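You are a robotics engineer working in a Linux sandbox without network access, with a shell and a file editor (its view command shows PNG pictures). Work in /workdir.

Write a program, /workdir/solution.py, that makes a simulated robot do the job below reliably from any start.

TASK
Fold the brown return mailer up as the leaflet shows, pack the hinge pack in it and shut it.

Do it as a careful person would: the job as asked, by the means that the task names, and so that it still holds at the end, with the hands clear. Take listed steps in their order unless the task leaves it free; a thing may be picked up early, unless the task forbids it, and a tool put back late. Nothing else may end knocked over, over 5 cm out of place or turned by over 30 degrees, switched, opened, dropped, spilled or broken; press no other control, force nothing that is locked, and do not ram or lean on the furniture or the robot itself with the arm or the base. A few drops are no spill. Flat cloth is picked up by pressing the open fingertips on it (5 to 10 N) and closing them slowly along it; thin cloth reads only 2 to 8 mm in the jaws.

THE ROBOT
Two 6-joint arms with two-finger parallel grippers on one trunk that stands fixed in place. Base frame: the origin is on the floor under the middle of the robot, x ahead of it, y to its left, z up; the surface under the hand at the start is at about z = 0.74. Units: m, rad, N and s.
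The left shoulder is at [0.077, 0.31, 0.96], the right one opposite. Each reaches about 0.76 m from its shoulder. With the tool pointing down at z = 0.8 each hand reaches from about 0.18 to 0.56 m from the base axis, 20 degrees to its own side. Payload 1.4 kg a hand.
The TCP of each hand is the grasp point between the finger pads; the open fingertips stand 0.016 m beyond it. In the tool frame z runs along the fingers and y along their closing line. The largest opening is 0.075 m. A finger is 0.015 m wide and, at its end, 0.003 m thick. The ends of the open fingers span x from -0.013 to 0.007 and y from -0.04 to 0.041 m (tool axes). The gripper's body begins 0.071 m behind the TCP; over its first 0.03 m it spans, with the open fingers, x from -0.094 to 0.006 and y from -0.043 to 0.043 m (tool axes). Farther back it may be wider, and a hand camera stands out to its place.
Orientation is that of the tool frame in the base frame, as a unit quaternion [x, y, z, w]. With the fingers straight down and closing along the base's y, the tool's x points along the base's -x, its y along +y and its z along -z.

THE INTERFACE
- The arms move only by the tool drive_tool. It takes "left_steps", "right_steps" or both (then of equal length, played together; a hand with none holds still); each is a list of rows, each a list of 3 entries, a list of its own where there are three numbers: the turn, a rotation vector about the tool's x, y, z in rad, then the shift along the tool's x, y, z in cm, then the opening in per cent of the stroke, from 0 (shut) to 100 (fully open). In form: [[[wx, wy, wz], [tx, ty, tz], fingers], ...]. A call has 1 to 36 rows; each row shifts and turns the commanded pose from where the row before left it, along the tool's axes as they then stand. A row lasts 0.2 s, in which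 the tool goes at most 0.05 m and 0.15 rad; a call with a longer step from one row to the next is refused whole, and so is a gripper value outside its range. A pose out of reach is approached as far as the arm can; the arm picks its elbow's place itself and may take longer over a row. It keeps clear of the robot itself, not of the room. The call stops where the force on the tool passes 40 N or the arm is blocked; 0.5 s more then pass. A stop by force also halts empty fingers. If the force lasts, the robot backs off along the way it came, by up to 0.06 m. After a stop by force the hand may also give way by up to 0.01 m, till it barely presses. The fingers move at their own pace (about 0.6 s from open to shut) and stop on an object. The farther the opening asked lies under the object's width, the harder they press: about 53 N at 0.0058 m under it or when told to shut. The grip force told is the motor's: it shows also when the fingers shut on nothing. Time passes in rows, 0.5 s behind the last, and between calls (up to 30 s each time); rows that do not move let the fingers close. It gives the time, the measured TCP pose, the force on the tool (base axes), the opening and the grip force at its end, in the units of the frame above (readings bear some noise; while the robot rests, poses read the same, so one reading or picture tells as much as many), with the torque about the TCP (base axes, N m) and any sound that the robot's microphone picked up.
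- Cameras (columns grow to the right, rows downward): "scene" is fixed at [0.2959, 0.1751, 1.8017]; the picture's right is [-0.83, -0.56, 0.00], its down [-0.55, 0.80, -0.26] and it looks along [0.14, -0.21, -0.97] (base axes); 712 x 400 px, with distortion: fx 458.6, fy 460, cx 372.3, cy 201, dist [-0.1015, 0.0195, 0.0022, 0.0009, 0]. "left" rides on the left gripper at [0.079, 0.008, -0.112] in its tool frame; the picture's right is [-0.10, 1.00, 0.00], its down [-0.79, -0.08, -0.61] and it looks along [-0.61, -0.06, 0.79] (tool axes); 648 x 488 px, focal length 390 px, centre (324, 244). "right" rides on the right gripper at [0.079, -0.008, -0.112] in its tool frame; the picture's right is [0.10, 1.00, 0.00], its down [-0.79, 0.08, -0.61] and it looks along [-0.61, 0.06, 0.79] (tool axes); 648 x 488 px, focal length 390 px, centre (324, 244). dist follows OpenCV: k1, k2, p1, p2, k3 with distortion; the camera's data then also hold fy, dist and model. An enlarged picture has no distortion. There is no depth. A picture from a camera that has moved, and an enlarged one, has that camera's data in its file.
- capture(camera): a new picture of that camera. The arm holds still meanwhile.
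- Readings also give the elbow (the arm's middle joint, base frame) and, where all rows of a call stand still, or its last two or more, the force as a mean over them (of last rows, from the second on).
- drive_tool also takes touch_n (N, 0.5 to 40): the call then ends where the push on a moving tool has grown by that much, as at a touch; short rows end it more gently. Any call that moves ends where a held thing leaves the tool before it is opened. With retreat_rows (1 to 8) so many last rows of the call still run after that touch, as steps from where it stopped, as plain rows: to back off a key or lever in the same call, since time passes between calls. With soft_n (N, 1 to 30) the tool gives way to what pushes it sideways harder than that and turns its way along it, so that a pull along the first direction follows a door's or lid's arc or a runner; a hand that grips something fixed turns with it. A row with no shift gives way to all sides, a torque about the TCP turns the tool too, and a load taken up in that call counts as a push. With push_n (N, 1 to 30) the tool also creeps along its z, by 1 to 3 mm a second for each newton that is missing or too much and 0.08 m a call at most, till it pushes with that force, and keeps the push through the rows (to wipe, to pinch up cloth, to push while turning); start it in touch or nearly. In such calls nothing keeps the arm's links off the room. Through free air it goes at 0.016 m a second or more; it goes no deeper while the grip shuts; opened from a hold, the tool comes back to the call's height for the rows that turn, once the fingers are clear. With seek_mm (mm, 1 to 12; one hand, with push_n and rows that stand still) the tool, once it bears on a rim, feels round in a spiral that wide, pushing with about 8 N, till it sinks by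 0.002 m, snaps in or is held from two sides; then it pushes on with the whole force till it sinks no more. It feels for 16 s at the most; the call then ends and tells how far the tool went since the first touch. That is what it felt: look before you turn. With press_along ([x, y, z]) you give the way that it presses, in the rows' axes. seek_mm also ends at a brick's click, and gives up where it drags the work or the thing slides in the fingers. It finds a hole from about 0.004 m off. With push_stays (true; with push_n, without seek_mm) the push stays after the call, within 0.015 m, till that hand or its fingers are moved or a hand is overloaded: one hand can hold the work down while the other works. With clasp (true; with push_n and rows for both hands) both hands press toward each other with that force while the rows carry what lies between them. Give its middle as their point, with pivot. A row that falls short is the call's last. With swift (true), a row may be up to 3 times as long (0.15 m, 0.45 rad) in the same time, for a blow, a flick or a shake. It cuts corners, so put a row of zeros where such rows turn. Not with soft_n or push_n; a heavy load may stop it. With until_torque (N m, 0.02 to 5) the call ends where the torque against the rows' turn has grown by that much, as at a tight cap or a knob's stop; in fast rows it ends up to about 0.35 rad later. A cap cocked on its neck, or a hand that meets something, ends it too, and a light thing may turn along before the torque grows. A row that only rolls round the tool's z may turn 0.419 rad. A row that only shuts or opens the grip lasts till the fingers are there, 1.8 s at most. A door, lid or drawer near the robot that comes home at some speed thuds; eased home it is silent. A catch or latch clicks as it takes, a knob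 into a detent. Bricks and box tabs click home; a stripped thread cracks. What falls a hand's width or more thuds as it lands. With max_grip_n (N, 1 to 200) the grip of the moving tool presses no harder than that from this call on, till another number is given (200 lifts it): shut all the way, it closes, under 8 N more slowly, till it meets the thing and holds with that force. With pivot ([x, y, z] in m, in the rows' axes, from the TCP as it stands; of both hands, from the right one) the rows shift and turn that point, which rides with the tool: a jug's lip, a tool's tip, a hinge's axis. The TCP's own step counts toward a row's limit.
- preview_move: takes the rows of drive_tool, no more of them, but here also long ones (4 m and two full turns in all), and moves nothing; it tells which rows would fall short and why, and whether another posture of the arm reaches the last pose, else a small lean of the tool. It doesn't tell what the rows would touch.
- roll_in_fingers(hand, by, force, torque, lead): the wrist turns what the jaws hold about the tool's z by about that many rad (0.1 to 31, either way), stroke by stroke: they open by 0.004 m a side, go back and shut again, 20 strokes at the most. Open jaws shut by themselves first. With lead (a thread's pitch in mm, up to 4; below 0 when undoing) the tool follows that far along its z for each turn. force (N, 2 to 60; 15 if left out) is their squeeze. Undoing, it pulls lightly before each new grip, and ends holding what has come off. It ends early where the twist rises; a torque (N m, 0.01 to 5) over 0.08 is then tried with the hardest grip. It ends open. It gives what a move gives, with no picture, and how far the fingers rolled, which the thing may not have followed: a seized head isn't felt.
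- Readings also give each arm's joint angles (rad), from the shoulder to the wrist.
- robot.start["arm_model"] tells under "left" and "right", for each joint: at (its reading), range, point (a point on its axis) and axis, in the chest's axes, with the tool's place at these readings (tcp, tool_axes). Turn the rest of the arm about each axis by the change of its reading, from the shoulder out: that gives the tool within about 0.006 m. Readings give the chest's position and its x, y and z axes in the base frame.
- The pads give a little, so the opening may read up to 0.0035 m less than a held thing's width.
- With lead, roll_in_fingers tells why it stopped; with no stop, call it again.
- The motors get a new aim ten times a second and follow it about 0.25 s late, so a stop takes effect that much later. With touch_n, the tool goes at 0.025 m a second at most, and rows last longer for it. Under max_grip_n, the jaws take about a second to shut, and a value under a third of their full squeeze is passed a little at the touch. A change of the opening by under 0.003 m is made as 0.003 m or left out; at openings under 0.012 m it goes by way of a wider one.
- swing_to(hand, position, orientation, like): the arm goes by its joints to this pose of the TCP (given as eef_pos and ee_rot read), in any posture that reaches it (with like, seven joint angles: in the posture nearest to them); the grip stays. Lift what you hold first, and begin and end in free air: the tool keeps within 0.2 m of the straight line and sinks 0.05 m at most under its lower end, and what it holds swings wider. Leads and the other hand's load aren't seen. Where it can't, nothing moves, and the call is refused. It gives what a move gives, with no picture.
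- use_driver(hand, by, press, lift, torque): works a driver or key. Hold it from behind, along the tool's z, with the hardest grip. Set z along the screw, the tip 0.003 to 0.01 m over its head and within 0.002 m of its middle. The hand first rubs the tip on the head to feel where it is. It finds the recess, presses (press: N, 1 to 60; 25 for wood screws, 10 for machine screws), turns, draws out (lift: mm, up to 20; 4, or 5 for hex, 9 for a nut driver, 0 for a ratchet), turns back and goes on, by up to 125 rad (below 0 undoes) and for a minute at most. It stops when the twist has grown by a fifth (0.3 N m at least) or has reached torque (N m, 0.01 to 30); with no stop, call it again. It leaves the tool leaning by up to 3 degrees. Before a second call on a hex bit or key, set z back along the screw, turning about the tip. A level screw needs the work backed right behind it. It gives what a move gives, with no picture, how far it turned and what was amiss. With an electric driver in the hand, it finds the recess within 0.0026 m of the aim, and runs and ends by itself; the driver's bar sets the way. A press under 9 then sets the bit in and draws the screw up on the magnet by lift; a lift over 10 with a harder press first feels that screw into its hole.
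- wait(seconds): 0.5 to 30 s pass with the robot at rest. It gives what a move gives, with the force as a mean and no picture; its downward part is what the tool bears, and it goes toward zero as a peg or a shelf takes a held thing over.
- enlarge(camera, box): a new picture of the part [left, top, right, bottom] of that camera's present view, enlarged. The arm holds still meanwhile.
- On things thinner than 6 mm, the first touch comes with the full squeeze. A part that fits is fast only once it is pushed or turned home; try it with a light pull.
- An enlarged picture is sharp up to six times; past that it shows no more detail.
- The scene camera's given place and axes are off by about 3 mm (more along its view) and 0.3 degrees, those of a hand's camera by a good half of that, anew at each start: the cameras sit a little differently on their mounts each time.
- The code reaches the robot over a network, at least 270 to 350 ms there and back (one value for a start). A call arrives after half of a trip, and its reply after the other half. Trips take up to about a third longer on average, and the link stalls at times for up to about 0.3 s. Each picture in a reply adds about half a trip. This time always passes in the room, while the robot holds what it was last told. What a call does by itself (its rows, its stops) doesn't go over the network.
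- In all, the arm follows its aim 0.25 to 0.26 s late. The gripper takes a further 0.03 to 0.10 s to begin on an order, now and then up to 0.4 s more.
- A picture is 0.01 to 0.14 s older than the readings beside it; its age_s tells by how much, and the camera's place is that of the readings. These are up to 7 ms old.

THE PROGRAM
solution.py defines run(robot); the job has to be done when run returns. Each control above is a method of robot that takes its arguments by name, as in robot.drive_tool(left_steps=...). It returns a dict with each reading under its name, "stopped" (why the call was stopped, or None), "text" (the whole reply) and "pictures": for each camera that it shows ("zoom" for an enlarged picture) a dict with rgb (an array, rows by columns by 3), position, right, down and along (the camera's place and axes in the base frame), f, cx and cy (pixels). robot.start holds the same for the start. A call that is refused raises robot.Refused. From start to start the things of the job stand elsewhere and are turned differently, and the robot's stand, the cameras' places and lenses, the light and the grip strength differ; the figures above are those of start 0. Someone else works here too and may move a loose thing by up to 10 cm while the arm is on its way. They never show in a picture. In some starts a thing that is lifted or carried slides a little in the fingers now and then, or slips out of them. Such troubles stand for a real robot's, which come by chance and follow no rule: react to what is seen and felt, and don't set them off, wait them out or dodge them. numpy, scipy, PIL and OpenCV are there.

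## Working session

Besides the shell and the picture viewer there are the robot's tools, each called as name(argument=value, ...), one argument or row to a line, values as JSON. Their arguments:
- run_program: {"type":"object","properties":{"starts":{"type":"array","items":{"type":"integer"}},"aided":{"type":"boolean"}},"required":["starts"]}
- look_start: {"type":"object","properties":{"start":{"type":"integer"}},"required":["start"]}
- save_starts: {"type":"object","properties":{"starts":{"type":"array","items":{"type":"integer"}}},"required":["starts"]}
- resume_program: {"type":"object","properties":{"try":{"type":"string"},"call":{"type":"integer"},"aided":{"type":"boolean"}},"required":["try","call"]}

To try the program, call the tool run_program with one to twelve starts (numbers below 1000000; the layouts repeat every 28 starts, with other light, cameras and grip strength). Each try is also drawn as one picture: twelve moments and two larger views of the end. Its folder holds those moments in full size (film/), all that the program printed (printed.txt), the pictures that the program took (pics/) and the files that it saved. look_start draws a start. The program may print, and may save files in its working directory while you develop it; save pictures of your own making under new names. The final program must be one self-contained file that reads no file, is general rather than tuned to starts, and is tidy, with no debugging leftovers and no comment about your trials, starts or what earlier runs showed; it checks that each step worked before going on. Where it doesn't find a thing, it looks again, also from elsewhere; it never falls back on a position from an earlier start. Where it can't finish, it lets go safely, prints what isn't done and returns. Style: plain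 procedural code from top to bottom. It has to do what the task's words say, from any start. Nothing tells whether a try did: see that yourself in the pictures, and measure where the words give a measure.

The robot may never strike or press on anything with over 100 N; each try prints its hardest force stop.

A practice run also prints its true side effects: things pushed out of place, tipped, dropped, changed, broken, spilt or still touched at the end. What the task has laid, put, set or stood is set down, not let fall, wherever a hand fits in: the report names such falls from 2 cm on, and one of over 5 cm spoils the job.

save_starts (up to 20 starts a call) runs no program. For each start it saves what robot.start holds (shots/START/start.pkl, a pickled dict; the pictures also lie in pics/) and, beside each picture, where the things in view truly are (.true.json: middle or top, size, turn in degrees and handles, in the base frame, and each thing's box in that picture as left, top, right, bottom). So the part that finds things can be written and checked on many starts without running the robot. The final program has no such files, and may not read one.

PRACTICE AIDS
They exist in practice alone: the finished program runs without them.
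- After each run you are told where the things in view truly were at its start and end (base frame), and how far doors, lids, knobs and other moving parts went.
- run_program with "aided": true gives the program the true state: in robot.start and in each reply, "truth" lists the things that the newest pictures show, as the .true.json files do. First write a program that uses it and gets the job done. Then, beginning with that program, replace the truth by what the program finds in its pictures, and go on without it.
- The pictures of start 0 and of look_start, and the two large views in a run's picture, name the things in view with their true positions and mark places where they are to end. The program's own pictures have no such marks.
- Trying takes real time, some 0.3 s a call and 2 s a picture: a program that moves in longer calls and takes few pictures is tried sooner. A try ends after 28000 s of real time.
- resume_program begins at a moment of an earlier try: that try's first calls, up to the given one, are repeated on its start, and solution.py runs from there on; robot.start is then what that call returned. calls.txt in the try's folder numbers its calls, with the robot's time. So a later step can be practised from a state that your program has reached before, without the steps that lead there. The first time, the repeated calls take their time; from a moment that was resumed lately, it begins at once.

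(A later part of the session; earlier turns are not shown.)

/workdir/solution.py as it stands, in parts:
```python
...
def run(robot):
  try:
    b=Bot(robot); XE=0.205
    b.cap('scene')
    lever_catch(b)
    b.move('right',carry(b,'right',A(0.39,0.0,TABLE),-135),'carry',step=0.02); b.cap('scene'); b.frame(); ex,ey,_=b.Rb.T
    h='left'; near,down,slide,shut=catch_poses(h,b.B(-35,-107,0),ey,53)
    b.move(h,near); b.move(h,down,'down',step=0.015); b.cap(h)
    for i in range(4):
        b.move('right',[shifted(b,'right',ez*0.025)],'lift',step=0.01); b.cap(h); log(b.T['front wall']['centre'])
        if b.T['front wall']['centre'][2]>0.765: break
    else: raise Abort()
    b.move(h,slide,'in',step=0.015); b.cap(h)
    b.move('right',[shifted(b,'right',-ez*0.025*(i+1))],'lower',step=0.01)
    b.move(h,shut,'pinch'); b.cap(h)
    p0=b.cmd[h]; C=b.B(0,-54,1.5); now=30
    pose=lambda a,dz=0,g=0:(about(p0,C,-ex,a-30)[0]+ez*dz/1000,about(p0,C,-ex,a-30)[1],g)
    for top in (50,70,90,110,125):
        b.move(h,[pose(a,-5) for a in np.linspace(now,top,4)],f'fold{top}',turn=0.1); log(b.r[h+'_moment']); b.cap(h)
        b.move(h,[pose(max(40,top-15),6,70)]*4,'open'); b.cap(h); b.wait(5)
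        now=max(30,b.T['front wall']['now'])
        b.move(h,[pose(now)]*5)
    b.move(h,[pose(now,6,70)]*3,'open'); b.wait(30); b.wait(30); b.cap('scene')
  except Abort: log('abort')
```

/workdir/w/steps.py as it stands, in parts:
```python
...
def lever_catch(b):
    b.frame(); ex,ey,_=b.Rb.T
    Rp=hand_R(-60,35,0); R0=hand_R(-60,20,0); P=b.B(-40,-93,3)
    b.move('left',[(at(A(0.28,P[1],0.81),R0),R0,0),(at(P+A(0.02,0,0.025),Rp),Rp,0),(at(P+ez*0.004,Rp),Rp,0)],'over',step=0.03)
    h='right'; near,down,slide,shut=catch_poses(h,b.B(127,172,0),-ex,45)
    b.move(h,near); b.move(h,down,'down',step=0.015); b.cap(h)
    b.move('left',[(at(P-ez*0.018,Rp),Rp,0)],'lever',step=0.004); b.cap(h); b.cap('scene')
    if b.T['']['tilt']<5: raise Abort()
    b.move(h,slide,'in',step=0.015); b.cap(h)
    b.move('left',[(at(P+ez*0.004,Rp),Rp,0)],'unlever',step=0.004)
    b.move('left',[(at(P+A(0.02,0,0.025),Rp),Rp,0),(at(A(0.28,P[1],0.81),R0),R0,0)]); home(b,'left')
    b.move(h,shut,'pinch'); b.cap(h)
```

View /workdir/w/e0.png

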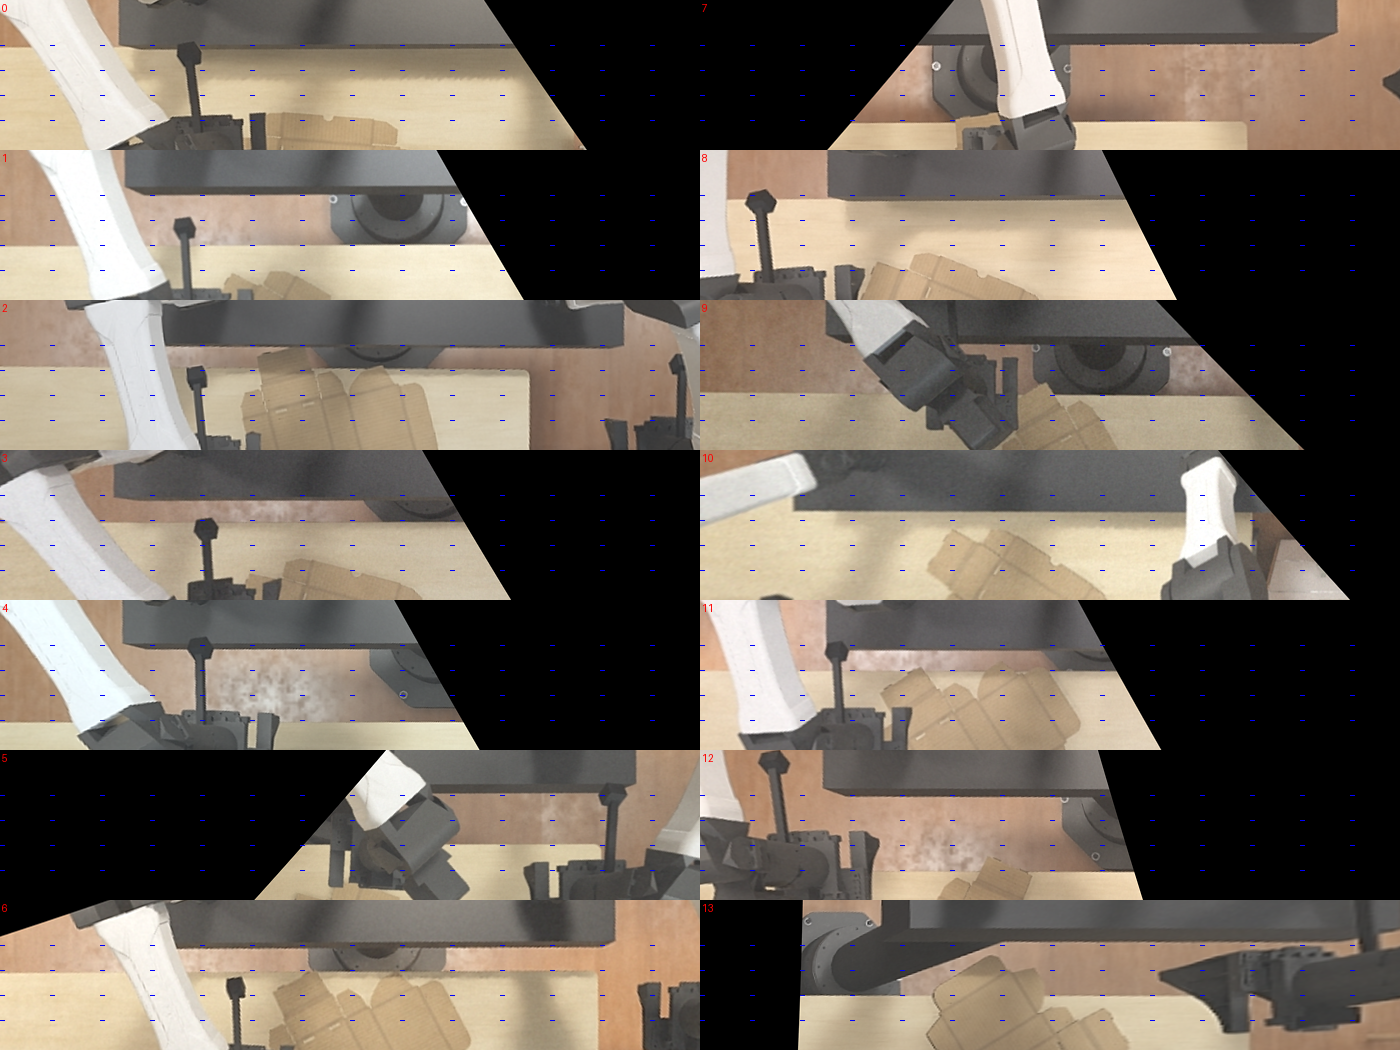

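View /workdir/w/e1.png

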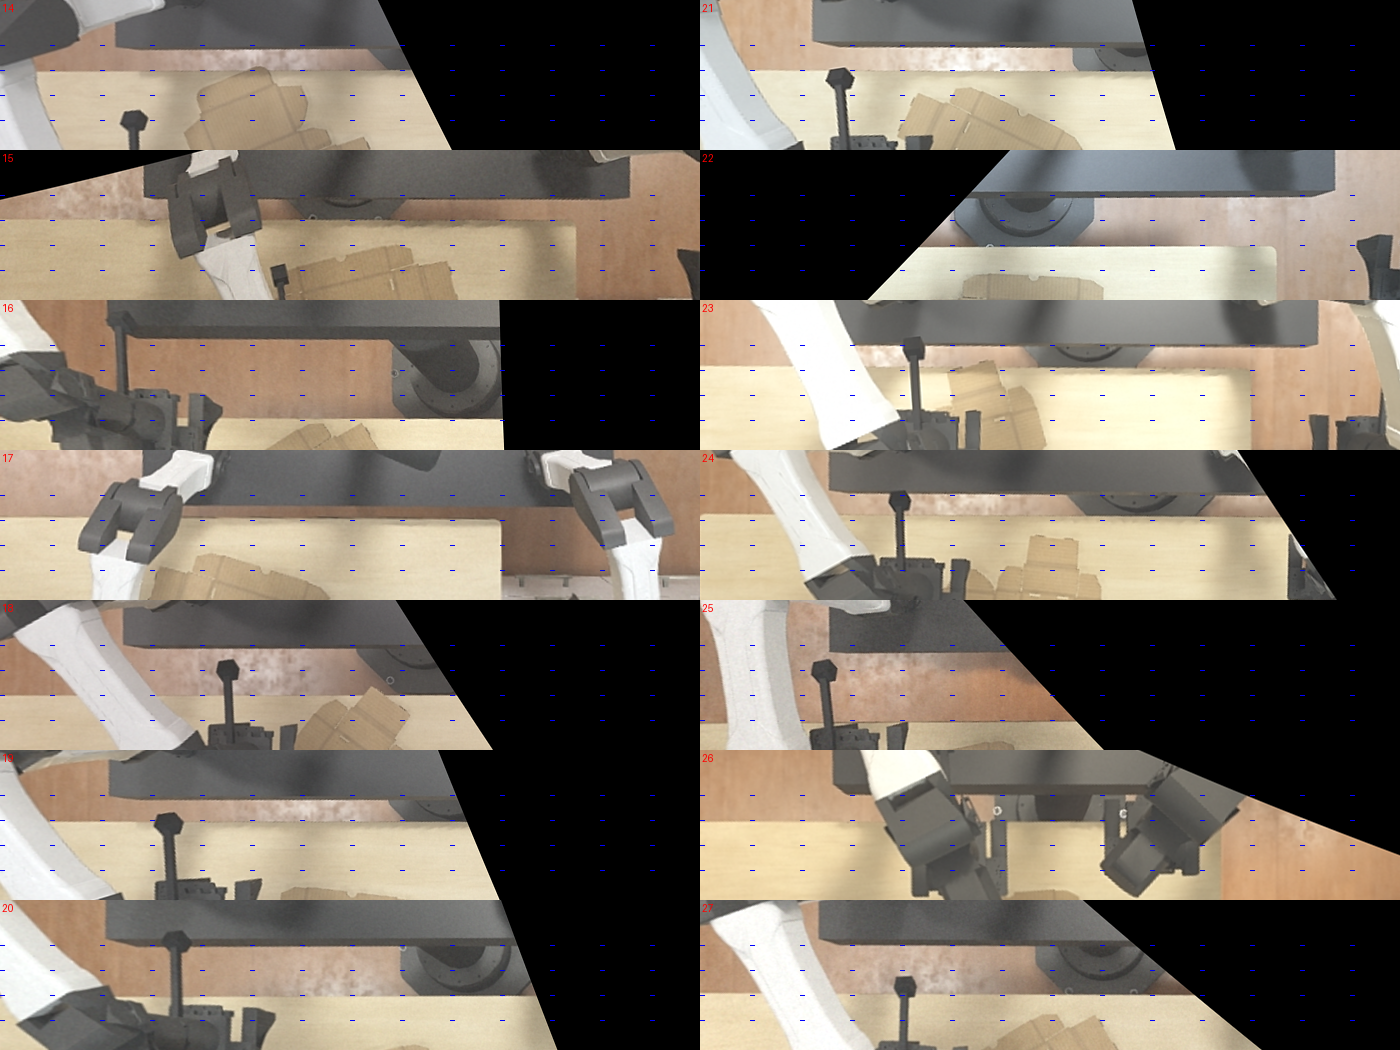

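```bash
cd /workdir; for r in 009 011 013 015 016; do echo == $r; sed -n '3,40p' runs/${r}_start0/solution.py | cut -c1-200 | head -24; cut -c1-150 runs/${r}_start0/log.txt | head -14; done
```

```text
== 009
def run(robot):
    b=Bot(robot); b.frame()
    def test(tag,R,g,deep,d,turn=0):
        log('---',tag); b.frame(); o=b.o.copy(); y0=b.yaw
        b.move('right',[(at(b.B(0,0,25),R),R,g)],'above')
        p=at(b.B(0,0,3),R)
        b.move('right',[(p-A(0,0,deep),R,g)],'press',step=0.01)
        b.wait(2)
        for k in (1,2,3):
            b.move('right',[(p-A(0,0,deep)+A(*d,0)*k/3,rot([0,0,np.radians(turn*k/3)])@R,g)],'drag',step=0.006,turn=0.04)
        p,R=b.meas('right')[0],b.cmd['right'][1]; b.move('right',[(p+A(0,0,0.03),R,g)],'up')
        b.frame(); log('MOVED',np.round((b.o-o)*1000),b.yaw-y0)
    test('open',hand_R(0),100,0.02,(0,0.09))
    test('shut',hand_R(0),0,0.02,(0,-0.09))
    test('shut lean y',hand_R(0,20,180),0,0.03,(-0.06,0))
    test('shut lean x',hand_R(0,25,-90),0,0.01,(0.06,0.06))
    test('open turn',hand_R(0),100,0.03,(0,0),45)
--- open
[1] 2s above r [394.8, -101.3, 783.5] e[0.2, 1.3, -2.5] F[-7.3, -3.7, 1.2] g74.9   | [[0.395, -0.1, 0.741], -95.0, 0]
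[2] 4s press r [397.1, -99.7, 760.2] e[-2.1, -0.3, -21.2] F[-4.2, -3.8, 8.7] g74.9   | [[0.395, -0.1, 0.741], -95.0, 0]
[3] 7s wait l [272.2, 448.9, 987.9] e[0.0, -0.1, 0.0] F[0.3, -0.4, -0.2] g74.9 r [397.1, -99.6, 760.3] e[-2.1, -0.4, -21.3] F[-2.5, -2.6, 8.1] g74.9  
[4] 9s drag r [397.3, -83.2, 761.6] e[-2.3, 13.2, -22.6] F[-2.3, -6.0, 8.4] g74.5   | [[0.395, -0.089, 0.741], -95.0, 0]
[5] 11s drag r [398.0, -54.8, 761.8] e[-3.0, 14.8, -22.8] F[-2.6, -6.4, 9.1] g74.5   | [[0.396, -0.065, 0.741], -96.0, 0]
[6] 13s drag r [399.8, -23.9, 762.4] e[-4.8, 13.9, -23.4] F[-6.7, -9.6, 9.0] g74.5   | [[0.396, -0.039, 0.741], -97.0, 0]
[7] 14s up r [399.7, -25.9, 789.6] e[0.1, 2.0, 2.8] F[5.5, 6.6, -1.8] g74.9   | [[0.396, -0.039, 0.741], -97.0, 0]
MOVED [ 1. 61.  0.] -2.0
--- shut
[8] 15s above r [395.2, -42.6, 777.9] e[0.8, 3.6, 3.1] F[3.0, 2.5, -0.9] g0.0   | [[0.396, -0.039, 0.741], -97.0, 0]
[9] 17s press r [398.0, -39.2, 759.1] e[-2.0, 0.2, -20.1] F[0.1, 0.3, 8.2] g0.0   | [[0.396, -0.039, 0.741], -97.0, 0]
[10] 20s wait l [272.3, 448.9, 987.9] e[-0.1, -0.1, 0.0] F[0.3, 0.4, -0.9] g74.9 r [398.0, -39.2, 759.3] e[-2.0, 0.2, -20.3] F[-0.1, -0.1, 7.4] g0.0  
[11] 22s drag r [399.9, -44.6, 760.0] e[-3.9, -24.4, -21.0] F[1.1, 4.6, 7.9] g0.0   | [[0.396, -0.039, 0.741], -97.0, 0]
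== 011
def run(robot):
    b=Bot(robot); b.frame()
    RL=hand_R(-20,30,110); RR=hand_R(b.yaw+180,22,200)
    off=(0,0.0375,TIP) if (RR[:,1]@b.Rb[:,1])<0 else (0,-0.0375,TIP)
    b.both([(at(b.B(-50,-10,200),RL),RL,0),(at(b.B(-50,-10,30),RL),RL,0)],[(at(b.B(50,-122,120),RR,off),RR,100),(at(b.B(50,-122,25),RR,off),RR,100)],'above')
    b.both([(at(b.B(-50,-10,-3),RL),RL,0)],[(at(b.B(50,-122,-6),RR,off),RR,100)],'down',step=0.01)
    b.move('left',[push('left',tipw(b,'left'),RL,(0,0,-14))],'hold',step=0.01)
    log(tip(b,'left'),tip(b,'right',off))
    ey=b.Rb[:,1]; ez=A(0,0,1); P0=tipw(b,'right',off)
    b.move('right',[push('right',P0+ey*0.025,RR,ey*1-ez*3,off)],'in',step=0.004)
    log(tip(b,'right',off)); b.cap('right')
    P1=tipw(b,'right',off)
    b.move('right',[push('right',P1,RR,ey*6-ez*2,off)],'load',step=0.004)
    log(tip(b,'right',off)); b.cap('right')
    for phi in (2,5,10,20,30,45,60,75,90):
        a=np.radians(phi); rad=-np.cos(a)*ey+np.sin(a)*ez; tan=np.sin(a)*ey+np.cos(a)*ez
        P=P1+0.053*(rad+ey)
        b.move('right',[push('right',P,RR,-rad*6*np.cos(a)+tan*0.5,off)],f'phi{phi}',step=0.004)
        log(tip(b,'right',off))
        if phi in (20,60): b.cap('right')
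    b.move('right',[push('right',b.B(50,-120,50),RR,(0,0,0),off)],'back',step=0.01)
    b.cap('right')
    for i in range(2): b.wait(5)
[1] 4s above l [387.1, -41.0, 786.7] e[-0.4, -0.8, -2.8] F[-3.4, 5.0, 1.2] g0.0 r [297.9, -145.9, 794.0] e[0.6, 0.6, -1.4] F[0.3, 0.8, 0.8] g74.9   | 
[2] 6s down l [390.9, -43.0, 761.6] e[-4.2, 1.2, -10.7] F[-2.1, 0.9, 3.3] g0.0 r [299.1, -144.6, 770.9] e[-0.6, -0.7, -9.3] F[-3.3, -1.9, 16.1] g74.9 
[3] 8s hold l [390.5, -40.3, 758.6] e[-37.3, 45.2, -50.1] F[0.5, -0.5, 12.6] g0.0   | [[0.396, -0.101, 0.741], -94.0, 0]
[-52.   -6.3   4.7] [  49.1 -121.2    3.2]
[4] 11s in r [304.0, -146.7, 768.7] e[20.3, -1.7, -0.0] F[-8.5, 0.4, 9.7] g74.9   | [[0.396, -0.101, 0.741], -94.0, 0]
[  51.  -118.5    3.6]
[5] cap right  | [[0.396, -0.101, 0.741], -94.0, 0]
[6] 13s load r [313.5, -148.1, 774.7] e[20.3, 9.5, 12.2] F[-0.7, 1.6, -0.8] g74.9   | [[0.399, -0.1, 0.741], -92.0, 0]
[  51.  -105.6    5.9]
[7] cap right  | [[0.399, -0.1, 0.741], -92.0, 0]
[8] 15s phi2 r [316.5, -147.3, 777.6] e[21.6, 11.1, 15.4] F[-1.6, 0.3, -0.8] g74.9   | [[0.4, -0.1, 0.741], -92.0, 0]
[  50.  -102.1    8.3]
[9] 16s phi5 r [329.5, -139.3, 788.8] e[8.1, 2.7, 6.3] F[-0.5, -0.2, -0.8] g74.9   | [[0.4, -0.1, 0.741], -92.0, 0]
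[ 39.6 -88.2  18.1]
== 013
def run(robot):
    b=Bot(robot); b.frame(); h='right'
    ex,ey,ez=b.Rb.T
    R0=hand_R(b.yaw+180); s=np.sign(R0[:,1]@ey)
    Rt=lambda deg: rot(-ex*np.radians(deg))@R0     # + : body leans inward, outer finger rises
    offA=lambda g:(0,s*g/2,TIP)
    mid=b.B(40,-79,0); lev=-3.5
    b.move(h,[(at(mid+ez*0.1,R0),R0,100)],'above')
    R=Rt(lev); b.move(h,[(at(mid+ez*0.02,R),R,100)],'tilt'); b.move(h,[(at(mid-ez*0.002,R),R,100)],'down',step=0.008)
    PA=tipw(b,h,offA(0.075)); box=[350,150,470,240]
    b.move(h,[push(h,PA,R,-ez*16,offA(0.075),100)],'press',step=0.008); log(tip(b,h,offA(0.075)),tip(b,h,offA(-0.075))); hz(b,h,box)
    for f in (7,12,18):
        b.move(h,[push(h,PA,R,-ez*16,offA(0.068),70)]*6,'close',max_grip_n=f)
        g=b.r[h+'_finger_gap']; log(tip(b,h,offA(g)),tip(b,h,offA(-g)),b.r[h+'_grip_force']); hz(b,h,box)
    for d in (1,2,3,4,5,6,8,12):
        R=Rt(lev+d); g=b.r[h+'_finger_gap']
        b.move(h,[push(h,PA,R,-ez*16,offA(g),70)],f'rot{d}',turn=0.05,max_grip_n=12)
        g=b.r[h+'_finger_gap']; log(tip(b,h,offA(g)),tip(b,h,offA(-g)),b.r[h+'_grip_force']); hz(b,h,box)
[1] 3s above r [313.6, -133.8, 857.2] e[-0.8, 0.8, -1.2] F[-5.0, -4.4, 0.2] g74.9   | [[0.395, -0.1, 0.741], -95.0, 0]
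[2] 5s tilt r [312.6, -130.9, 778.5] e[-0.8, -2.0, -2.5] F[0.3, -1.1, 0.9] g74.9   | [[0.395, -0.1, 0.741], -95.0, 0]
[3] 6s down r [313.0, -130.4, 757.6] e[-1.2, -2.5, -3.6] F[-1.1, -1.6, 2.9] g74.9   | [[0.395, -0.1, 0.741], -95.0, 0]
[4] 8s press r [310.2, -129.1, 755.2] e[-31.8, -8.1, -21.2] F[0.9, -2.2, 14.3] g74.5   | [[0.395, -0.1, 0.741], -94.0, 0]
[ 36.  -43.8   0.8] [  36.3 -118.7   -2.4]
[6] 11s close r [311.3, -130.0, 754.9] e[-28.4, -7.2, -20.9] F[-1.3, -1.2, 16.0] g72.5  FW=0.4 | [[0.394, -0.1, 0.741], -95.0, 0]
[ 37.  -44.    0.2] [  37.  -116.4   -2.4] 5.8
[8] 13s close r [310.6, -129.9, 754.9] e[-27.7, -7.3, -20.9] F[-0.2, 0.1, 14.0] g71.4  FW=0.4 | [[0.394, -0.1, 0.741], -95.0, 0]
[ 37.2 -45.2   0.2] [  36.9 -116.6   -2.4] 8.0
[10] 16s close r [308.2, -130.5, 755.1] e[-25.3, -6.7, -21.1] F[-2.3, -1.3, 16.3] g64.7  FW=1.5 | [[0.394, -0.1, 0.741], -94.0, 0]
[ 38.2 -51.   -0. ] [  37.6 -115.7   -1.8] 12.1
[12] 18s rot1 r [306.8, -130.8, 755.7] e[-20.3, -5.9, -21.1] F[-3.0, 0.0, 15.9] g60.5  FW=2.3 | [[0.394, -0.1, 0.741], -94.0, 0]
[ 38.9 -54.7   0.1] [  38.1 -115.2   -0.7] 11.0
[14] 19s rot2 r [307.6, -131.2, 756.4] e[-16.8, -4.9, -21.4] F[-6.0, -0.6, 16.0] g60.1  FW=4.1 | [[0.394, -0.1, 0.741], -94.0, 0]
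== 015
def run(robot):
    b=Bot(robot); b.frame(); h='right'
    ex,ey,ez=b.Rb.T
    R0=hand_R(b.yaw+180); s=np.sign(R0[:,1]@ey)
    Rt=lambda deg: rot(-ex*np.radians(deg))@R0     # + : body leans inward, outer finger rises
    offA=lambda g:(0,s*g/2,TIP)
    for trial,(N,sched) in enumerate([(22,[(0,.067),(4,.064),(10,.061),(17,.058),(24,.055),(30,.052)]),(22,[(0,.064),(6,.060),(14,.056),(22,.052),(30,.052)])]):
        b.frame(); mid=b.B(40,-76,0); lev=-3.5
        R=Rt(lev); b.move(h,[(at(mid+ez*0.05,R),R,100),(at(mid+ez*0.02,R),R,100)],'tilt'); b.move(h,[(at(mid-ez*0.002,R),R,100)],'down',step=0.008)
        PA=tipw(b,h,offA(0.075))
        b.move(h,[push(h,PA,R,-ez*N,offA(0.075),100)],'press',step=0.008); log(tip(b,h,offA(0.075)),tip(b,h,offA(-0.075)))
        path=[push(h,PA-ey*min(0.072-g,0.016),Rt(lev+d),-ez*N,offA(g),g/0.00075) for d,g in sched]
        b.move(h,path,'roll',turn=0.149,step=0.049)
        g=b.r[h+'_finger_gap']; log(tip(b,h,offA(g)),tip(b,h,offA(-g)),b.r[h+'_grip_force'],b.r[h+'_moment'])
        b.cap(h)
        p,R=b.meas(h); b.move(h,[(p,R,75)],'relax'); b.move(h,[(p+ez*0.04,R,100)],'off')
        b.wait(3)
        if b.T['front wall']['now']>3: break
    b.wait(20)
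[1] 3s tilt r [316.0, -132.0, 778.7] e[-1.2, -1.1, -2.7] F[-0.8, 0.1, 2.4] g74.9   | [[0.395, -0.1, 0.741], -95.0, 0]
[2] 5s down r [316.6, -131.7, 760.3] e[-1.8, -1.4, -6.3] F[0.6, -0.2, 3.6] g74.9   | [[0.395, -0.1, 0.742], -95.0, 0]
[3] 7s press r [311.8, -130.4, 755.8] e[-43.7, -10.8, -26.9] F[6.8, 0.0, 16.9] g74.5  FW=-0.6 | [[0.395, -0.1, 0.742], -95.0, 0]
[ 37.  -42.5   0.5] [  37.5 -117.4   -0.9]
[4] 9s roll r [329.8, -132.8, 762.9] e[12.1, 11.3, -41.5] F[-3.3, -1.9, 18.6] g51.1   | [[0.394, -0.1, 0.741], -95.0, 0]
[ 38.1 -45.2  -2.1] [ 38.9 -91.9  18.6] 0.1 [-0.04, -0.36, -0.02]
[5] cap right  | [[0.394, -0.1, 0.741], -95.0, 0]
[6] 11s relax r [326.6, -133.7, 768.3] e[3.2, 0.9, -5.4] F[4.9, 2.3, 1.8] g55.8   | [[0.394, -0.1, 0.741], -95.0, 0]
[7] 12s off r [326.5, -131.6, 801.8] e[3.3, -1.2, 1.1] F[0.5, 0.0, -2.0] g74.9   | [[0.395, -0.101, 0.742], -94.0, 0]
[8] 16s wait l [272.2, 448.9, 987.9] e[0.0, -0.1, 0.0] F[-0.4, 0.7, -0.2] g74.9 r [326.7, -131.5, 802.3] e[3.1, -1.3, 0.6] F[-0.4, -0.1, -0.6] g74.9  
[9] 18s tilt r [316.6, -134.6, 777.5] e[-1.2, -0.9, -1.5] F[0.6, 0.6, 1.1] g74.9   | [[0.395, -0.101, 0.742], -94.0, 0]
[10] 20s down r [315.7, -134.7, 759.9] e[-0.3, -0.8, -5.9] F[-2.0, -0.9, 4.4] g74.9  FW=-0.3 | [[0.395, -0.101, 0.742], -94.0, 0]
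[11] 22s press r [312.1, -133.3, 756.1] e[-45.0, -10.6, -27.2] F[4.7, -0.5, 19.2] g74.1  FW=-0.7 | [[0.395, -0.101, 0.742], -94.0, 0]
[ 38.2 -42.6   1. ] [  37.2 -117.5   -0.8]
== 016
def pinch_up(b,h,mid,out,R0,N,sched,name,lev=-3.5):
    ez=A(0,0,1); s=np.sign(R0[:,1]@-out); ax=np.cross(out,ez)
    Rt=lambda deg: rot(ax*np.radians(deg))@R0
    offA=lambda g:(0,s*g/2,TIP)
    R=Rt(lev); b.move(h,[(at(mid+ez*0.08,R),R,100),(at(mid+ez*0.02,R),R,100)],'tilt'); b.move(h,[(at(mid-ez*0.002,R),R,100)],'down',step=0.008)
    PA=tipw(b,h,offA(0.075))
    b.move(h,[push(h,PA,R,-ez*N,offA(0.075),100)],'press',step=0.008); log(tip(b,h,offA(0.075)),tip(b,h,offA(-0.075)))
    b.cap(h)
    for d,g in sched:
        b.move(h,[push(h,PA+out*min(0.072-g,0.016),Rt(lev+d),-ez*N,offA(g),g/0.00075)],f'roll{d}',turn=0.149,step=0.049)
        g=b.r[h+'_finger_gap']; log('   ',tip(b,h,offA(g)),tip(b,h,offA(-g)),b.r[h+'_grip_force'],b.r[h+'_moment'])
        if d>10 and b.T[name]['now']<3: break
    b.cap(h)
    p,R=b.meas(h); b.move(h,[(p,R,100)],'relax'); b.move(h,[(p+ez*0.07,R,100)],'off')
    b.wait(3)
    return b.T[name]['now']>3
def run(robot):
    b=Bot(robot); b.frame(); h='right'
    ex,ey,ez=b.Rb.T
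    sched=[(0,.067),(3,.064),(8,.061),(15,.058),(23,.055),(30,.052),(36,.046),(36,.03),(20,.01)]
    for y in (-85,):
        b.frame()
        if pinch_up(b,h,b.B(40,y,0),-ey,hand_R(b.yaw+180),20,sched,'front wall'): break
    else:
[1] 4s tilt r [307.8, -129.7, 780.1] e[-1.9, -2.7, -4.1] F[-1.1, -1.5, 3.0] g74.9   | [[0.395, -0.1, 0.741], -95.0, 0]
[2] 5s down r [307.0, -130.7, 757.7] e[-1.1, -1.7, -3.7] F[0.7, -1.0, 3.8] g74.9   | [[0.395, -0.1, 0.741], -95.0, 0]
[3] 7s press r [303.9, -129.2, 754.8] e[-39.6, -10.1, -24.8] F[2.3, -1.6, 15.7] g74.9   | [[0.395, -0.1, 0.741], -95.0, 0]
[ 36.9 -50.2   0.2] [  36.8 -125.1   -2.6]
[4] cap right  | [[0.395, -0.1, 0.741], -95.0, 0]
[5] 9s roll0 r [305.5, -129.0, 755.0] e[-40.1, -9.8, -24.6] F[3.6, 0.3, 15.6] g67.5   | [[0.393, -0.1, 0.741], -95.0, 0]
    [ 36.5 -52.2   0.4] [  36.5 -119.7   -2.4] 2.9 [-0.12, -0.09, -0.05]
[6] 10s roll3 r [306.2, -130.5, 755.6] e[-35.9, -6.0, -23.2] F[0.3, -0.6, 15.6] g65.9  FW=1.9 | [[0.393, -0.1, 0.741], -95.0, 0]
    [ 38.2 -52.6   0.1] [  38.  -118.5   -0.9] 8.7 [-0.12, -0.68, -0.04]
[7] 12s roll8 r [308.2, -130.4, 757.8] e[-28.4, -2.6, -23.5] F[-1.5, -0.5, 15.1] g60.8  FW=0.8 | [[0.394, -0.1, 0.741], -95.0, 0]
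    [ 37.9 -54.5  -0.1] [  37.7 -115.2    3.7] 0.0 [-0.09, -0.55, -0.07]
[8] 13s roll15 r [312.1, -130.7, 760.3] e[-17.5, 2.2, -25.8] F[-2.0, -1.0, 15.8] g57.7  FW=0.8 | [[0.393, -0.1, 0.741], -95.0, 0]
    [ 37.7 -54.1  -0.2] [  38.  -111.     9.2] 0.0 [-0.15, -0.49, -0.03]
[9] cap right FW=0.8 | [[0.393, -0.1, 0.741], -95.0, 0]
```

```bash
cd /workdir; tail -n +15 runs/013_start0/log.txt | cut -c1-140; for r in 010 012 014; do echo == $r; sed -n '4,40p' runs/${r}_start0/solution.py | cut -c1-170 | head -22; grep -v '^\[ ' runs/${r}_start0/log.txt | sed 's/e\[[^]]*\]//; s/|.*//' | cut -c1-120 | head -20; done
```

```text
[ 39.3 -54.5   0. ] [  38.4 -114.6    0.8] 10.0
[16] 21s rot3 r [308.1, -131.1, 756.8] e[-15.4, -4.5, -21.3] F[-2.8, 0.3, 15.1] g60.1  FW=5.5 | [[0.394, -0.1, 0.741], -94.0, 0]
[ 39.  -54.4  -0.2] [  38.3 -114.4    1.8] 10.0
[18] 22s rot4 r [308.4, -131.0, 757.8] e[-14.1, -4.1, -21.8] F[-2.8, 0.2, 14.2] g60.1  FW=7.0 | [[0.394, -0.1, 0.741], -94.0, 0]
[ 38.9 -54.4   0.2] [  38.1 -114.4    3.4] 8.9
[20] 24s rot5 r [308.9, -131.4, 758.1] e[-12.9, -3.2, -21.6] F[-3.2, 1.6, 14.2] g60.1  FW=7.9 | [[0.394, -0.1, 0.741], -94.0, 0]
[ 39.2 -54.1   0.1] [  38.5 -114.1    4.1] 9.5
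[22] 26s rot6 r [309.4, -131.4, 758.5] e[-11.7, -2.7, -21.6] F[-3.3, -0.9, 14.8] g60.1  FW=9.3 | [[0.394, -0.1, 0.741], -94.0, 0]
[ 39.1 -54.   -0.1] [  38.5 -113.9    5.2] 8.9
[24] 27s rot8 r [310.3, -131.9, 759.3] e[-9.0, -1.2, -21.8] F[-0.7, 2.6, 15.3] g60.1  FW=11.3 | [[0.394, -0.1, 0.741], -94.0, 0]
[ 39.5 -53.6  -0. ] [  38.9 -113.3    6.8] 8.1
[26] 29s rot12 r [314.4, -132.1, 760.8] e[-5.7, 1.0, -22.4] F[-0.4, -0.3, 14.0] g53.8   | [[0.394, -0.1, 0.741], -94.0, 0]
[ 39.1 -53.9   0.2] [  38.9 -106.8    9.9] 0.0
== 010
    b=Bot(robot); b.frame()
    RL=hand_R(-20,30,110); RR=hand_R(b.yaw+180,22,200)
    off=(0,0.0375,TIP) if (RR[:,1]@b.Rb[:,1])<0 else (0,-0.0375,TIP)
    b.both([(at(b.B(-60,-10,200),RL),RL,0),(at(b.B(-60,-10,30),RL),RL,0)],[(at(b.B(65,-122,120),RR,off),RR,100),(at(b.B(65,-122,25),RR,off),RR,100)],'above')
    b.both([push('left',b.B(-60,-10,3),RL,(0,0,-10))],[push('right',b.B(65,-122,0),RR,(0,0,-3),off)],'down',step=0.01)
    log(tip(b,'left'),tip(b,'right',off)); b.cap('right')
    ey=b.Rb[:,1]; ez=A(0,0,1)
    b.move('right',[push('right',b.B(65,-107,0),RR,ey*6-ez*2,off)],'in',step=0.006)
    log(tip(b,'right',off)); b.cap('right')
    for phi in (5,10,20,30,45,60,75,90):
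        a=np.radians(phi); rad=-np.cos(a)*ey+np.sin(a)*ez; tan=np.sin(a)*ey+np.cos(a)*ez
        P=b.B(65,-54-53*np.cos(a),53*np.sin(a))
        b.move('right',[push('right',P,RR,-rad*5*np.cos(a)+tan*1.5,off)],f'phi{phi}',step=0.004)
        log(tip(b,'right',off))
        if phi in (20,60): b.cap('right')
    b.move('right',[push('right',b.B(65,-120,50),RR,(0,0,0),off)],'back',step=0.01)
    b.cap('right')
    for i in range(3): b.wait(5)
[1] 4s above l [390.5, -29.6, 787.2]  F[-2.9, 3.6, 1.1] g0.0 r [296.3, -160.9, 793.3] e[0.9, 0.6, -0.7] F[0.3, 1.2, 0.7]
[2] 7s down l [380.2, -18.8, 759.4]  F[-3.3, 3.3, 15.6] g0.0 r [292.3, -163.0, 770.4] e[-1.1, -0.8, -7.1] F[-2.1, -1.6, 
[-73.1 -18.9   5.1] [  68.4 -127.     3.2]
[3] cap right  
[4] 10s in r [342.6, -153.3, 785.9]  F[-1.6, 0.2, 0.4] g74.9   
[5] cap right  
[6] 12s phi5 r [344.7, -151.7, 789.5]  F[0.7, 0.5, -2.2] g74.9   
[7] 13s phi10 r [345.1, -153.2, 793.8]  F[0.3, 1.2, -1.0] g74.9   
[8] 14s phi20 r [345.0, -154.8, 799.0]  F[2.9, 2.4, -3.7] g74.9   
[9] cap right  
[10] 16s phi30 r [343.8, -156.0, 804.4]  F[-2.1, -3.1, -0.9] g74.9   
[11] 17s phi45 r [345.0, -159.8, 812.0]  F[-2.0, -1.2, -0.8] g74.9   
[12] 19s phi60 r [350.7, -161.3, 818.5]  F[-0.9, -0.4, -1.9] g74.9   
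[13] cap right  
[14] 21s phi75 r [360.3, -163.8, 824.0]  F[-1.2, -1.3, -0.3] g74.9   
[15] 22s phi90 r [373.9, -164.0, 826.0]  F[-2.0, 0.1, 0.9] g74.9   
[16] 25s back r [300.5, -160.3, 816.9]  F[-2.9, -1.9, 0.0] g74.9   
[17] cap right  
[18] 31s wait l [380.3, -19.7, 759.3]  F[-3.3, 3.5, 15.1] g0.0 r [300.2, -159.8, 817.0] e[-1.0, -0.7, 0.6] F[0.8, 0.5, -
[19] 37s wait l [380.4, -19.8, 759.3]  F[-2.3, 3.4, 15.4] g0.0 r [300.2, -159.8, 817.0] e[-1.0, -0.7, 0.6] F[1.2, -0.2, 
== 012
    b=Bot(robot); b.frame(); h='right'
    ex,ey,ez=b.Rb.T
    R0=hand_R(b.yaw+180); s=np.sign(R0[:,1]@ey)
    Rt=lambda deg: rot(-ex*np.radians(deg))@R0     # + : body leans inward, outer finger rises
    offA=lambda g:(0,s*g/2,TIP)
    mid=b.B(40,-79,0); zs=[]
    b.move(h,[(at(mid+ez*0.1,R0),R0,100)],'above')
    for d in (-8,8):
        R=Rt(d); b.move(h,[(at(mid+ez*0.02,R),R,100)],'tilt'); b.move(h,[(at(mid-ez*0.01,R),R,100)],'down',step=0.008)
        p,Rm=b.meas(h); zs.append([(p+Rm@A(0,k*s*0.038,TIP))[2] for k in (1,-1)]); log(zs[-1])
    # reading heights of A on card, B on table
    zA=zs[1][0]; zB=zs[0][1]; lev=np.degrees((zB-zA)/0.076); log('level',lev)
    R=Rt(lev+0.3); b.move(h,[(at(mid+ez*0.02,R),R,100)],'tilt'); b.move(h,[(at(mid-ez*0.002,R),R,100)],'down',step=0.008)
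    PA=tipw(b,h,offA(0.075))
    b.move(h,[push(h,PA,R,-ez*12,offA(0.075),100)],'press',step=0.008); log(tip(b,h,offA(0.075)),tip(b,h,offA(-0.075))); b.cap(h)
    b.move(h,[push(h,PA,R,-ez*12,offA(0.068),50)]*3,'close',max_grip_n=7)
    g=b.r[h+'_finger_gap']; log(tip(b,h,offA(g)),tip(b,h,offA(-g))); b.cap(h)
    for d in (2,4,8,14,20,28,36):
        R=Rt(lev+d); g=b.r[h+'_finger_gap']
        b.move(h,[push(h,PA,R,-ez*12,offA(g),50)],f'rot{d}',turn=0.05)
        g=b.r[h+'_finger_gap']; log(tip(b,h,offA(g)),tip(b,h,offA(-g)))
        if d in (8,36): b.cap(h)
[1] 3s above r [313.6, -133.8, 857.2]  F[-5.0, -4.4, 0.2] g74.9   
[2] 5s tilt r [311.7, -130.7, 778.8]  F[-0.9, -2.5, 2.0] g74.9   
[3] 6s down r [311.9, -130.5, 759.9]  F[-2.1, -3.0, 11.2] g74.9   
[np.float64(0.7492445607519276), np.float64(0.7388567225436187)]
[4] 8s tilt r [315.3, -132.0, 776.5]  F[-5.0, -3.1, 1.9] g74.9   
[5] 10s down r [317.7, -130.9, 761.9]  F[-3.4, -1.1, 10.3] g74.9   
[np.float64(0.7411375366568915), np.float64(0.7509300064090194)]
level -1.719487138742209
[6] 11s tilt r [312.6, -135.3, 775.1]  F[4.9, 3.4, -1.7] g74.9   
[7] 12s down r [314.6, -133.0, 757.9]  F[0.1, 0.3, 5.7] g74.9   
[8] 14s press r [313.3, -133.6, 756.4]  F[-2.4, -1.2, 11.3] g74.9   
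[9] cap right  
[10] 16s close r [313.0, -133.5, 756.8]  F[-2.3, 0.1, 10.8] g70.6   
[11] cap right  
[12] 18s rot2 r [316.7, -132.6, 757.1]  F[-2.8, -2.2, 11.5] g57.7   
[13] 20s rot4 r [324.6, -132.1, 757.9]  F[4.3, 3.4, 9.1] g37.4   
[14] 21s rot8 r [328.4, -134.1, 758.8]  F[-3.0, -1.0, 11.3] g37.1   
[15] cap right  
[16] 22s rot14 r [330.7, -134.4, 760.2]  F[-3.4, -0.5, 10.2] g37.1   
[17] 24s rot20 r [333.5, -135.0, 761.2]  F[-3.2, -0.3, 9.8] g36.7   
== 014
    b=Bot(robot); b.frame(); h='right'
    ex,ey,ez=b.Rb.T
    R0=hand_R(b.yaw+180); s=np.sign(R0[:,1]@ey)
    Rt=lambda deg: rot(-ex*np.radians(deg))@R0     # + : body leans inward, outer finger rises
    offA=lambda g:(0,s*g/2,TIP)
    mid=b.B(40,-79,0); lev=-3.5
    b.move(h,[(at(mid+ez*0.1,R0),R0,100)],'above')
    R=Rt(lev); b.move(h,[(at(mid+ez*0.02,R),R,100)],'tilt'); b.move(h,[(at(mid-ez*0.002,R),R,100)],'down',step=0.008)
    PA=tipw(b,h,offA(0.075)); PB=tipw(b,h,offA(-0.075)); box=[350,150,470,240]
    N=22
    b.move(h,[push(h,PA,R,-ez*N,offA(0.075),100)],'press',step=0.008); log(tip(b,h,offA(0.075)),tip(b,h,offA(-0.075)))
    for d,g in ((0,0.069),(6,0.065),(14,0.062),(22,0.059),(30,0.056),(40,0.053),(48,0.050)):
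        R=Rt(lev+d); P=PA-ey*min(0.072-g,0.012)
        b.move(h,[push(h,P,R,-ez*N,offA(g),g/0.00075)],f'rot{d}',turn=0.05)
        g=b.r[h+'_finger_gap']; log(tip(b,h,offA(g)),tip(b,h,offA(-g)),b.r[h+'_grip_force'],b.r[h+'_moment'])
    b.cap(h)
    b.move(h,[push(h,P,R,-ez*N,offA(0.075),100)],'open')
    b.cap(h); b.wait(5); b.wait(20)
[1] 3s above r [313.6, -133.8, 857.2]  F[-5.0, -4.4, 0.2] g74.9   
[2] 5s tilt r [312.6, -130.9, 778.5]  F[0.3, -1.1, 0.9] g74.9   
[3] 6s down r [313.0, -130.4, 757.6]  F[-1.1, -1.6, 2.9] g74.9   
[4] 8s press r [309.6, -129.1, 754.3]  F[1.7, -0.5, 19.3] g74.5   
[5] 10s rot0 r [308.8, -129.0, 754.2]  F[2.4, 0.9, 18.8] g69.8   
[6] 11s rot6 r [310.6, -130.8, 756.7]  F[-3.3, -1.3, 18.9] g66.3  FW=6.2 
[7] 12s rot14 r [315.5, -131.1, 760.1]  F[-2.5, -2.0, 18.7] g62.0   
[8] 13s rot22 r [320.9, -132.1, 762.4]  F[-2.8, -1.0, 19.6] g58.1   
[9] 14s rot30 r [326.5, -133.0, 763.7]  F[-3.0, -1.3, 19.7] g54.6   
[10] 16s rot40 r [332.4, -134.2, 765.0]  F[-5.7, -2.8, 21.3] g54.2   
[11] 17s rot48 r [336.4, -134.1, 768.1]  F[-10.0, -4.1, 4.9] g46.4 stops so far: 1, the hardest at 44 N / stopped in row
[12] cap right FW=0.3 ROW=0.3 
[13] 19s open r [336.5, -128.9, 777.7]  F[6.2, 3.5, -1.4] g70.6 stops so far: 2, the hardest at 44 N / stopped in row 2 
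[14] cap right FW=0.7 RFE=0.4 ROW=0.4 LFE=0.8 LOW=0.5 LBE=0.5 
[15] 25s wait l [272.3, 448.9, 987.9]  F[-0.5, 0.5, 0.0] g74.9 r [336.1, -129.9, 777.1] e[0.4, 1.0, 0.6] F[1.6, 1.5, 0.0
[16] 46s wait l [272.3, 448.9, 987.9]  F[0.2, -0.3, -0.3] g74.9 r [336.0, -130.0, 777.0] e[0.5, 1.1, 0.7] F[1.8, -0.1, 0
```

```bash
cd /workdir; python3 - <<'E'
import json,glob
for s in range(28):
    t=json.load(open(glob.glob(f'/workdir/shots/{s}/**/*scene*.true.json',recursive=True)[0])); t=t if isinstance(t,list) else t['things']
    d={x['name']:x for x in t}; m=d['brown return mailer']
    print(s,m['centre'][:2],m['yaw'],d['hinge pack']['centre'][:2],end=' | ')
E
sed -i "s/XE=0.205/XE=0.25/; s/^    b.cap('scene')$/    push_blank(b,[(A(XE+0.062,-0.03),-np.pi\/2)],XE,A(*b.T['hinge pack']['centre'][:2]))/" solution.py; sed -i "s/A(0.28,P\[1\],0.81)/A(P[0]+0.09,P[1],0.81)/g" w/steps.py; head -7 solution.py
```

```text
0 [0.395, -0.1] -95.0 [0.508, 0.188] | 1 [0.449, -0.132] -120.0 [0.634, 0.132] | 2 [0.363, -0.149] 15.0 [0.574, 0.07] | 3 [0.402, -0.065] -105.0 [0.549, 0.185] | 4 [0.474, -0.082] -94.0 [0.659, 0.146] | 5 [0.461, 0.019] -110.0 [0.605, 0.215] | 6 [0.4, -0.064] 28.0 [0.582, 0.238] | 7 [0.491, -0.164] -172.0 [0.663, 0.141] | 8 [0.399, -0.235] -112.0 [0.533, 0.016] | 9 [0.427, 0.002] -150.0 [0.609, 0.237] | 10 [0.37, -0.097] -123.0 [0.52, 0.118] | 11 [0.389, -0.239] 33.0 [0.556, -0.007] | 12 [0.476, -0.219] -23.0 [0.686, 0.05] | 13 [0.423, -0.094] 122.0 [0.632, 0.091] | 14 [0.454, -0.196] 112.0 [0.576, 0.103] | 15 [0.377, -0.048] -76.0 [0.546, 0.208] | 16 [0.462, -0.174] -57.0 [0.677, 0.081] | 17 [0.403, -0.254] -107.0 [0.555, 0.013] | 18 [0.424, -0.098] -37.0 [0.628, 0.188] | 19 [0.447, -0.061] -97.0 [0.587, 0.161] | 20 [0.475, -0.012] -76.0 [0.638, 0.252] | 21 [0.377, -0.15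] -116.0 [0.577, 0.069] | 22 [0.415, -0.092] -93.0 [0.617, 0.188] | 23 [0.395, -0.161] -165.0 [0.568, 0.124] | 24 [0.449, -0.07] 175.0 [0.574, 0.25] | 25 [0.463, -0.245] -78.0 [0.691, 0.018] | 26 [0.449, -0.122] -86.0 [0.575, 0.064] | 27 [0.438, -0.102] -58.0 [0.611, 0.147] | import sys; sys.path.insert(0,'/workdir/w')
from steps import *
def run(robot):
  try:
    b=Bot(robot); XE=0.25
    push_blank(b,[(A(XE+0.062,-0.03),-np.pi/2)],XE,A(*b.T['hinge pack']['centre'][:2]))
    lever_catch(b)
```

run_program(
  starts=[22],
  aided=true,
)

```text
start 22: the program ran to its end; ended at 130 s after 60 calls; force stops 1, the hardest at 40 N; side effects: mailer front is still touched; mailer right dust is still touched; picture: runs/025_start22/film.png
truly, at the start (base frame, m): brown return mailer middle [0.415, -0.092, 0.741], turned -93.0 degrees; hinge pack middle [0.617, 0.188, 0.753], turned -88.0 degrees; brown return mailer inside top [0.419, -0.092, 0.743], turned -93.0 degrees; brown return mailer right inner wall middle [0.406, -0.271, 0.741], turned to 0.0 degrees (shut 90.0, open 0.0); brown return mailer right wall top middle [0.407, -0.242, 0.741], turned to 0.0 degrees (shut 90.0, open 0.0); brown return mailer right front ear middle [0.33, -0.201, 0.741], turned to -0.0 degrees (shut 90.0, open 0.0); seat cover middle [0.662, -0.669, 0.798], its own corners [[0.532, -0.786, 0.799], [0.78, -0.791, 0.799], [0.787, -0.559, 0.799], [0.539, -0.554, 0.799]], 100% lying open; brown return mailer right outer wall middle [0.409, -0.212, 0.741], turned to -0.0 degrees (shut 90.0, open 0.0); stool seat board middle [0.66, -0.67, 0.789], turned 0.0 degrees; brown return mailer right back ear middle [0.488, -0.21, 0.741], turned to 0.0 degrees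 (shut 90.0, open 0.0); brown return mailer left inner wall middle [0.424, 0.087, 0.741], turned to 0.0 degrees (shut 90.0, open 0.0)
truly, at the end (base frame, m): brown return mailer middle [0.406, 0.002, 0.742], turned -139.0 degrees; hinge pack middle [0.617, 0.188, 0.753], turned -88.0 degrees; brown return mailer inside top [0.408, -0.001, 0.743], turned -139.0 degrees; brown return mailer right lid wing middle [0.436, -0.183, 0.758], turned to 28.3 degrees (shut 90.0, open 0.0); brown return mailer front wall middle [0.359, 0.056, 0.762], turned to 50.7 degrees (shut 90.0, open 0.0); brown return mailer right back ear middle [0.372, -0.132, 0.744], turned to 1.1 degrees (shut 90.0, open 0.0); brown return mailer left front ear middle [0.445, 0.13, 0.761], turned to 1.1 degrees (shut 90.0, open 0.0); brown return mailer lid middle [0.51, -0.117, 0.749], turned to 0.6 degrees (shut 90.0, open 0.0); brown return mailer tuck flap middle [0.56, -0.174, 0.754], turned to 0.1 degrees (shut 90.0, open 0.0); brown return mailer right front ear middle [0.274, -0.02, 0.761], turned to 0.0 degrees (shut 90.0, open 0.0); brown return mailer left outer wall middle [0.496, 0.081, 0.742], turned to 0.7 degrees (shut 90.0, open 0.0); brown return mailer back wall middle [0.459, -0.058, 0.744], turned to 3.0 degrees (shut 90.0, open 0.0); brown return mailer right outer wall middle [0.315, -0.077, 0.742], turned to 0.9 degrees (shut 90.0, open 0.0); brown return mailer left wall top middle [0.518, 0.101, 0.743], turned to 0.9 degrees (shut 90.0, open 0.0); brown return mailer right wall top middle [0.293, -0.096, 0.743], turned to 0.2 degrees (shut 90.0, open 0.0); brown return mailer right inner wall middle [0.271, -0.116, 0.743], turned to 0.1 degrees (shut 90.0, open 0.0)
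truly, parts that move: brown return mailer right inner wall turns from 90 (shut) to 0 (open) degrees: 0 at the start, 0 to 0.1 on the way, 0.1 at the end; brown return mailer right wall top turns from 90 (shut) to 0 (open) degrees: 0 at the start, 0 to 0.4 on the way, 0.2 at the end; brown return mailer right front ear turns from 90 (shut) to 0 (open) degrees: -0 at the start, -0 to -0 on the way, 0 at the end; brown return mailer right outer wall turns from 90 (shut) to 0 (open) degrees: -0 at the start, -0 to 1.7 on the way, 0.9 at the end; brown return mailer right back ear turns from 90 (shut) to 0 (open) degrees: 0 at the start, 0 to 1.1 on the way, 1.1 at the end; brown return mailer left inner wall turns from 90 (shut) to 0 (open) degrees: 0 at the start, 0 to 1.1 on the way, 0.9 at the end; brown return mailer right lid wing turns from 90 (shut) to 0 (open) degrees: 0 at the start, -0.4 to 31 on the way, 28.3 at the end; brown return mailer tuck flap turns from 90 (shut) to 0 (open) degrees: -0 at the start, -0 to 0.1 on the way, 0.1 at the end
```

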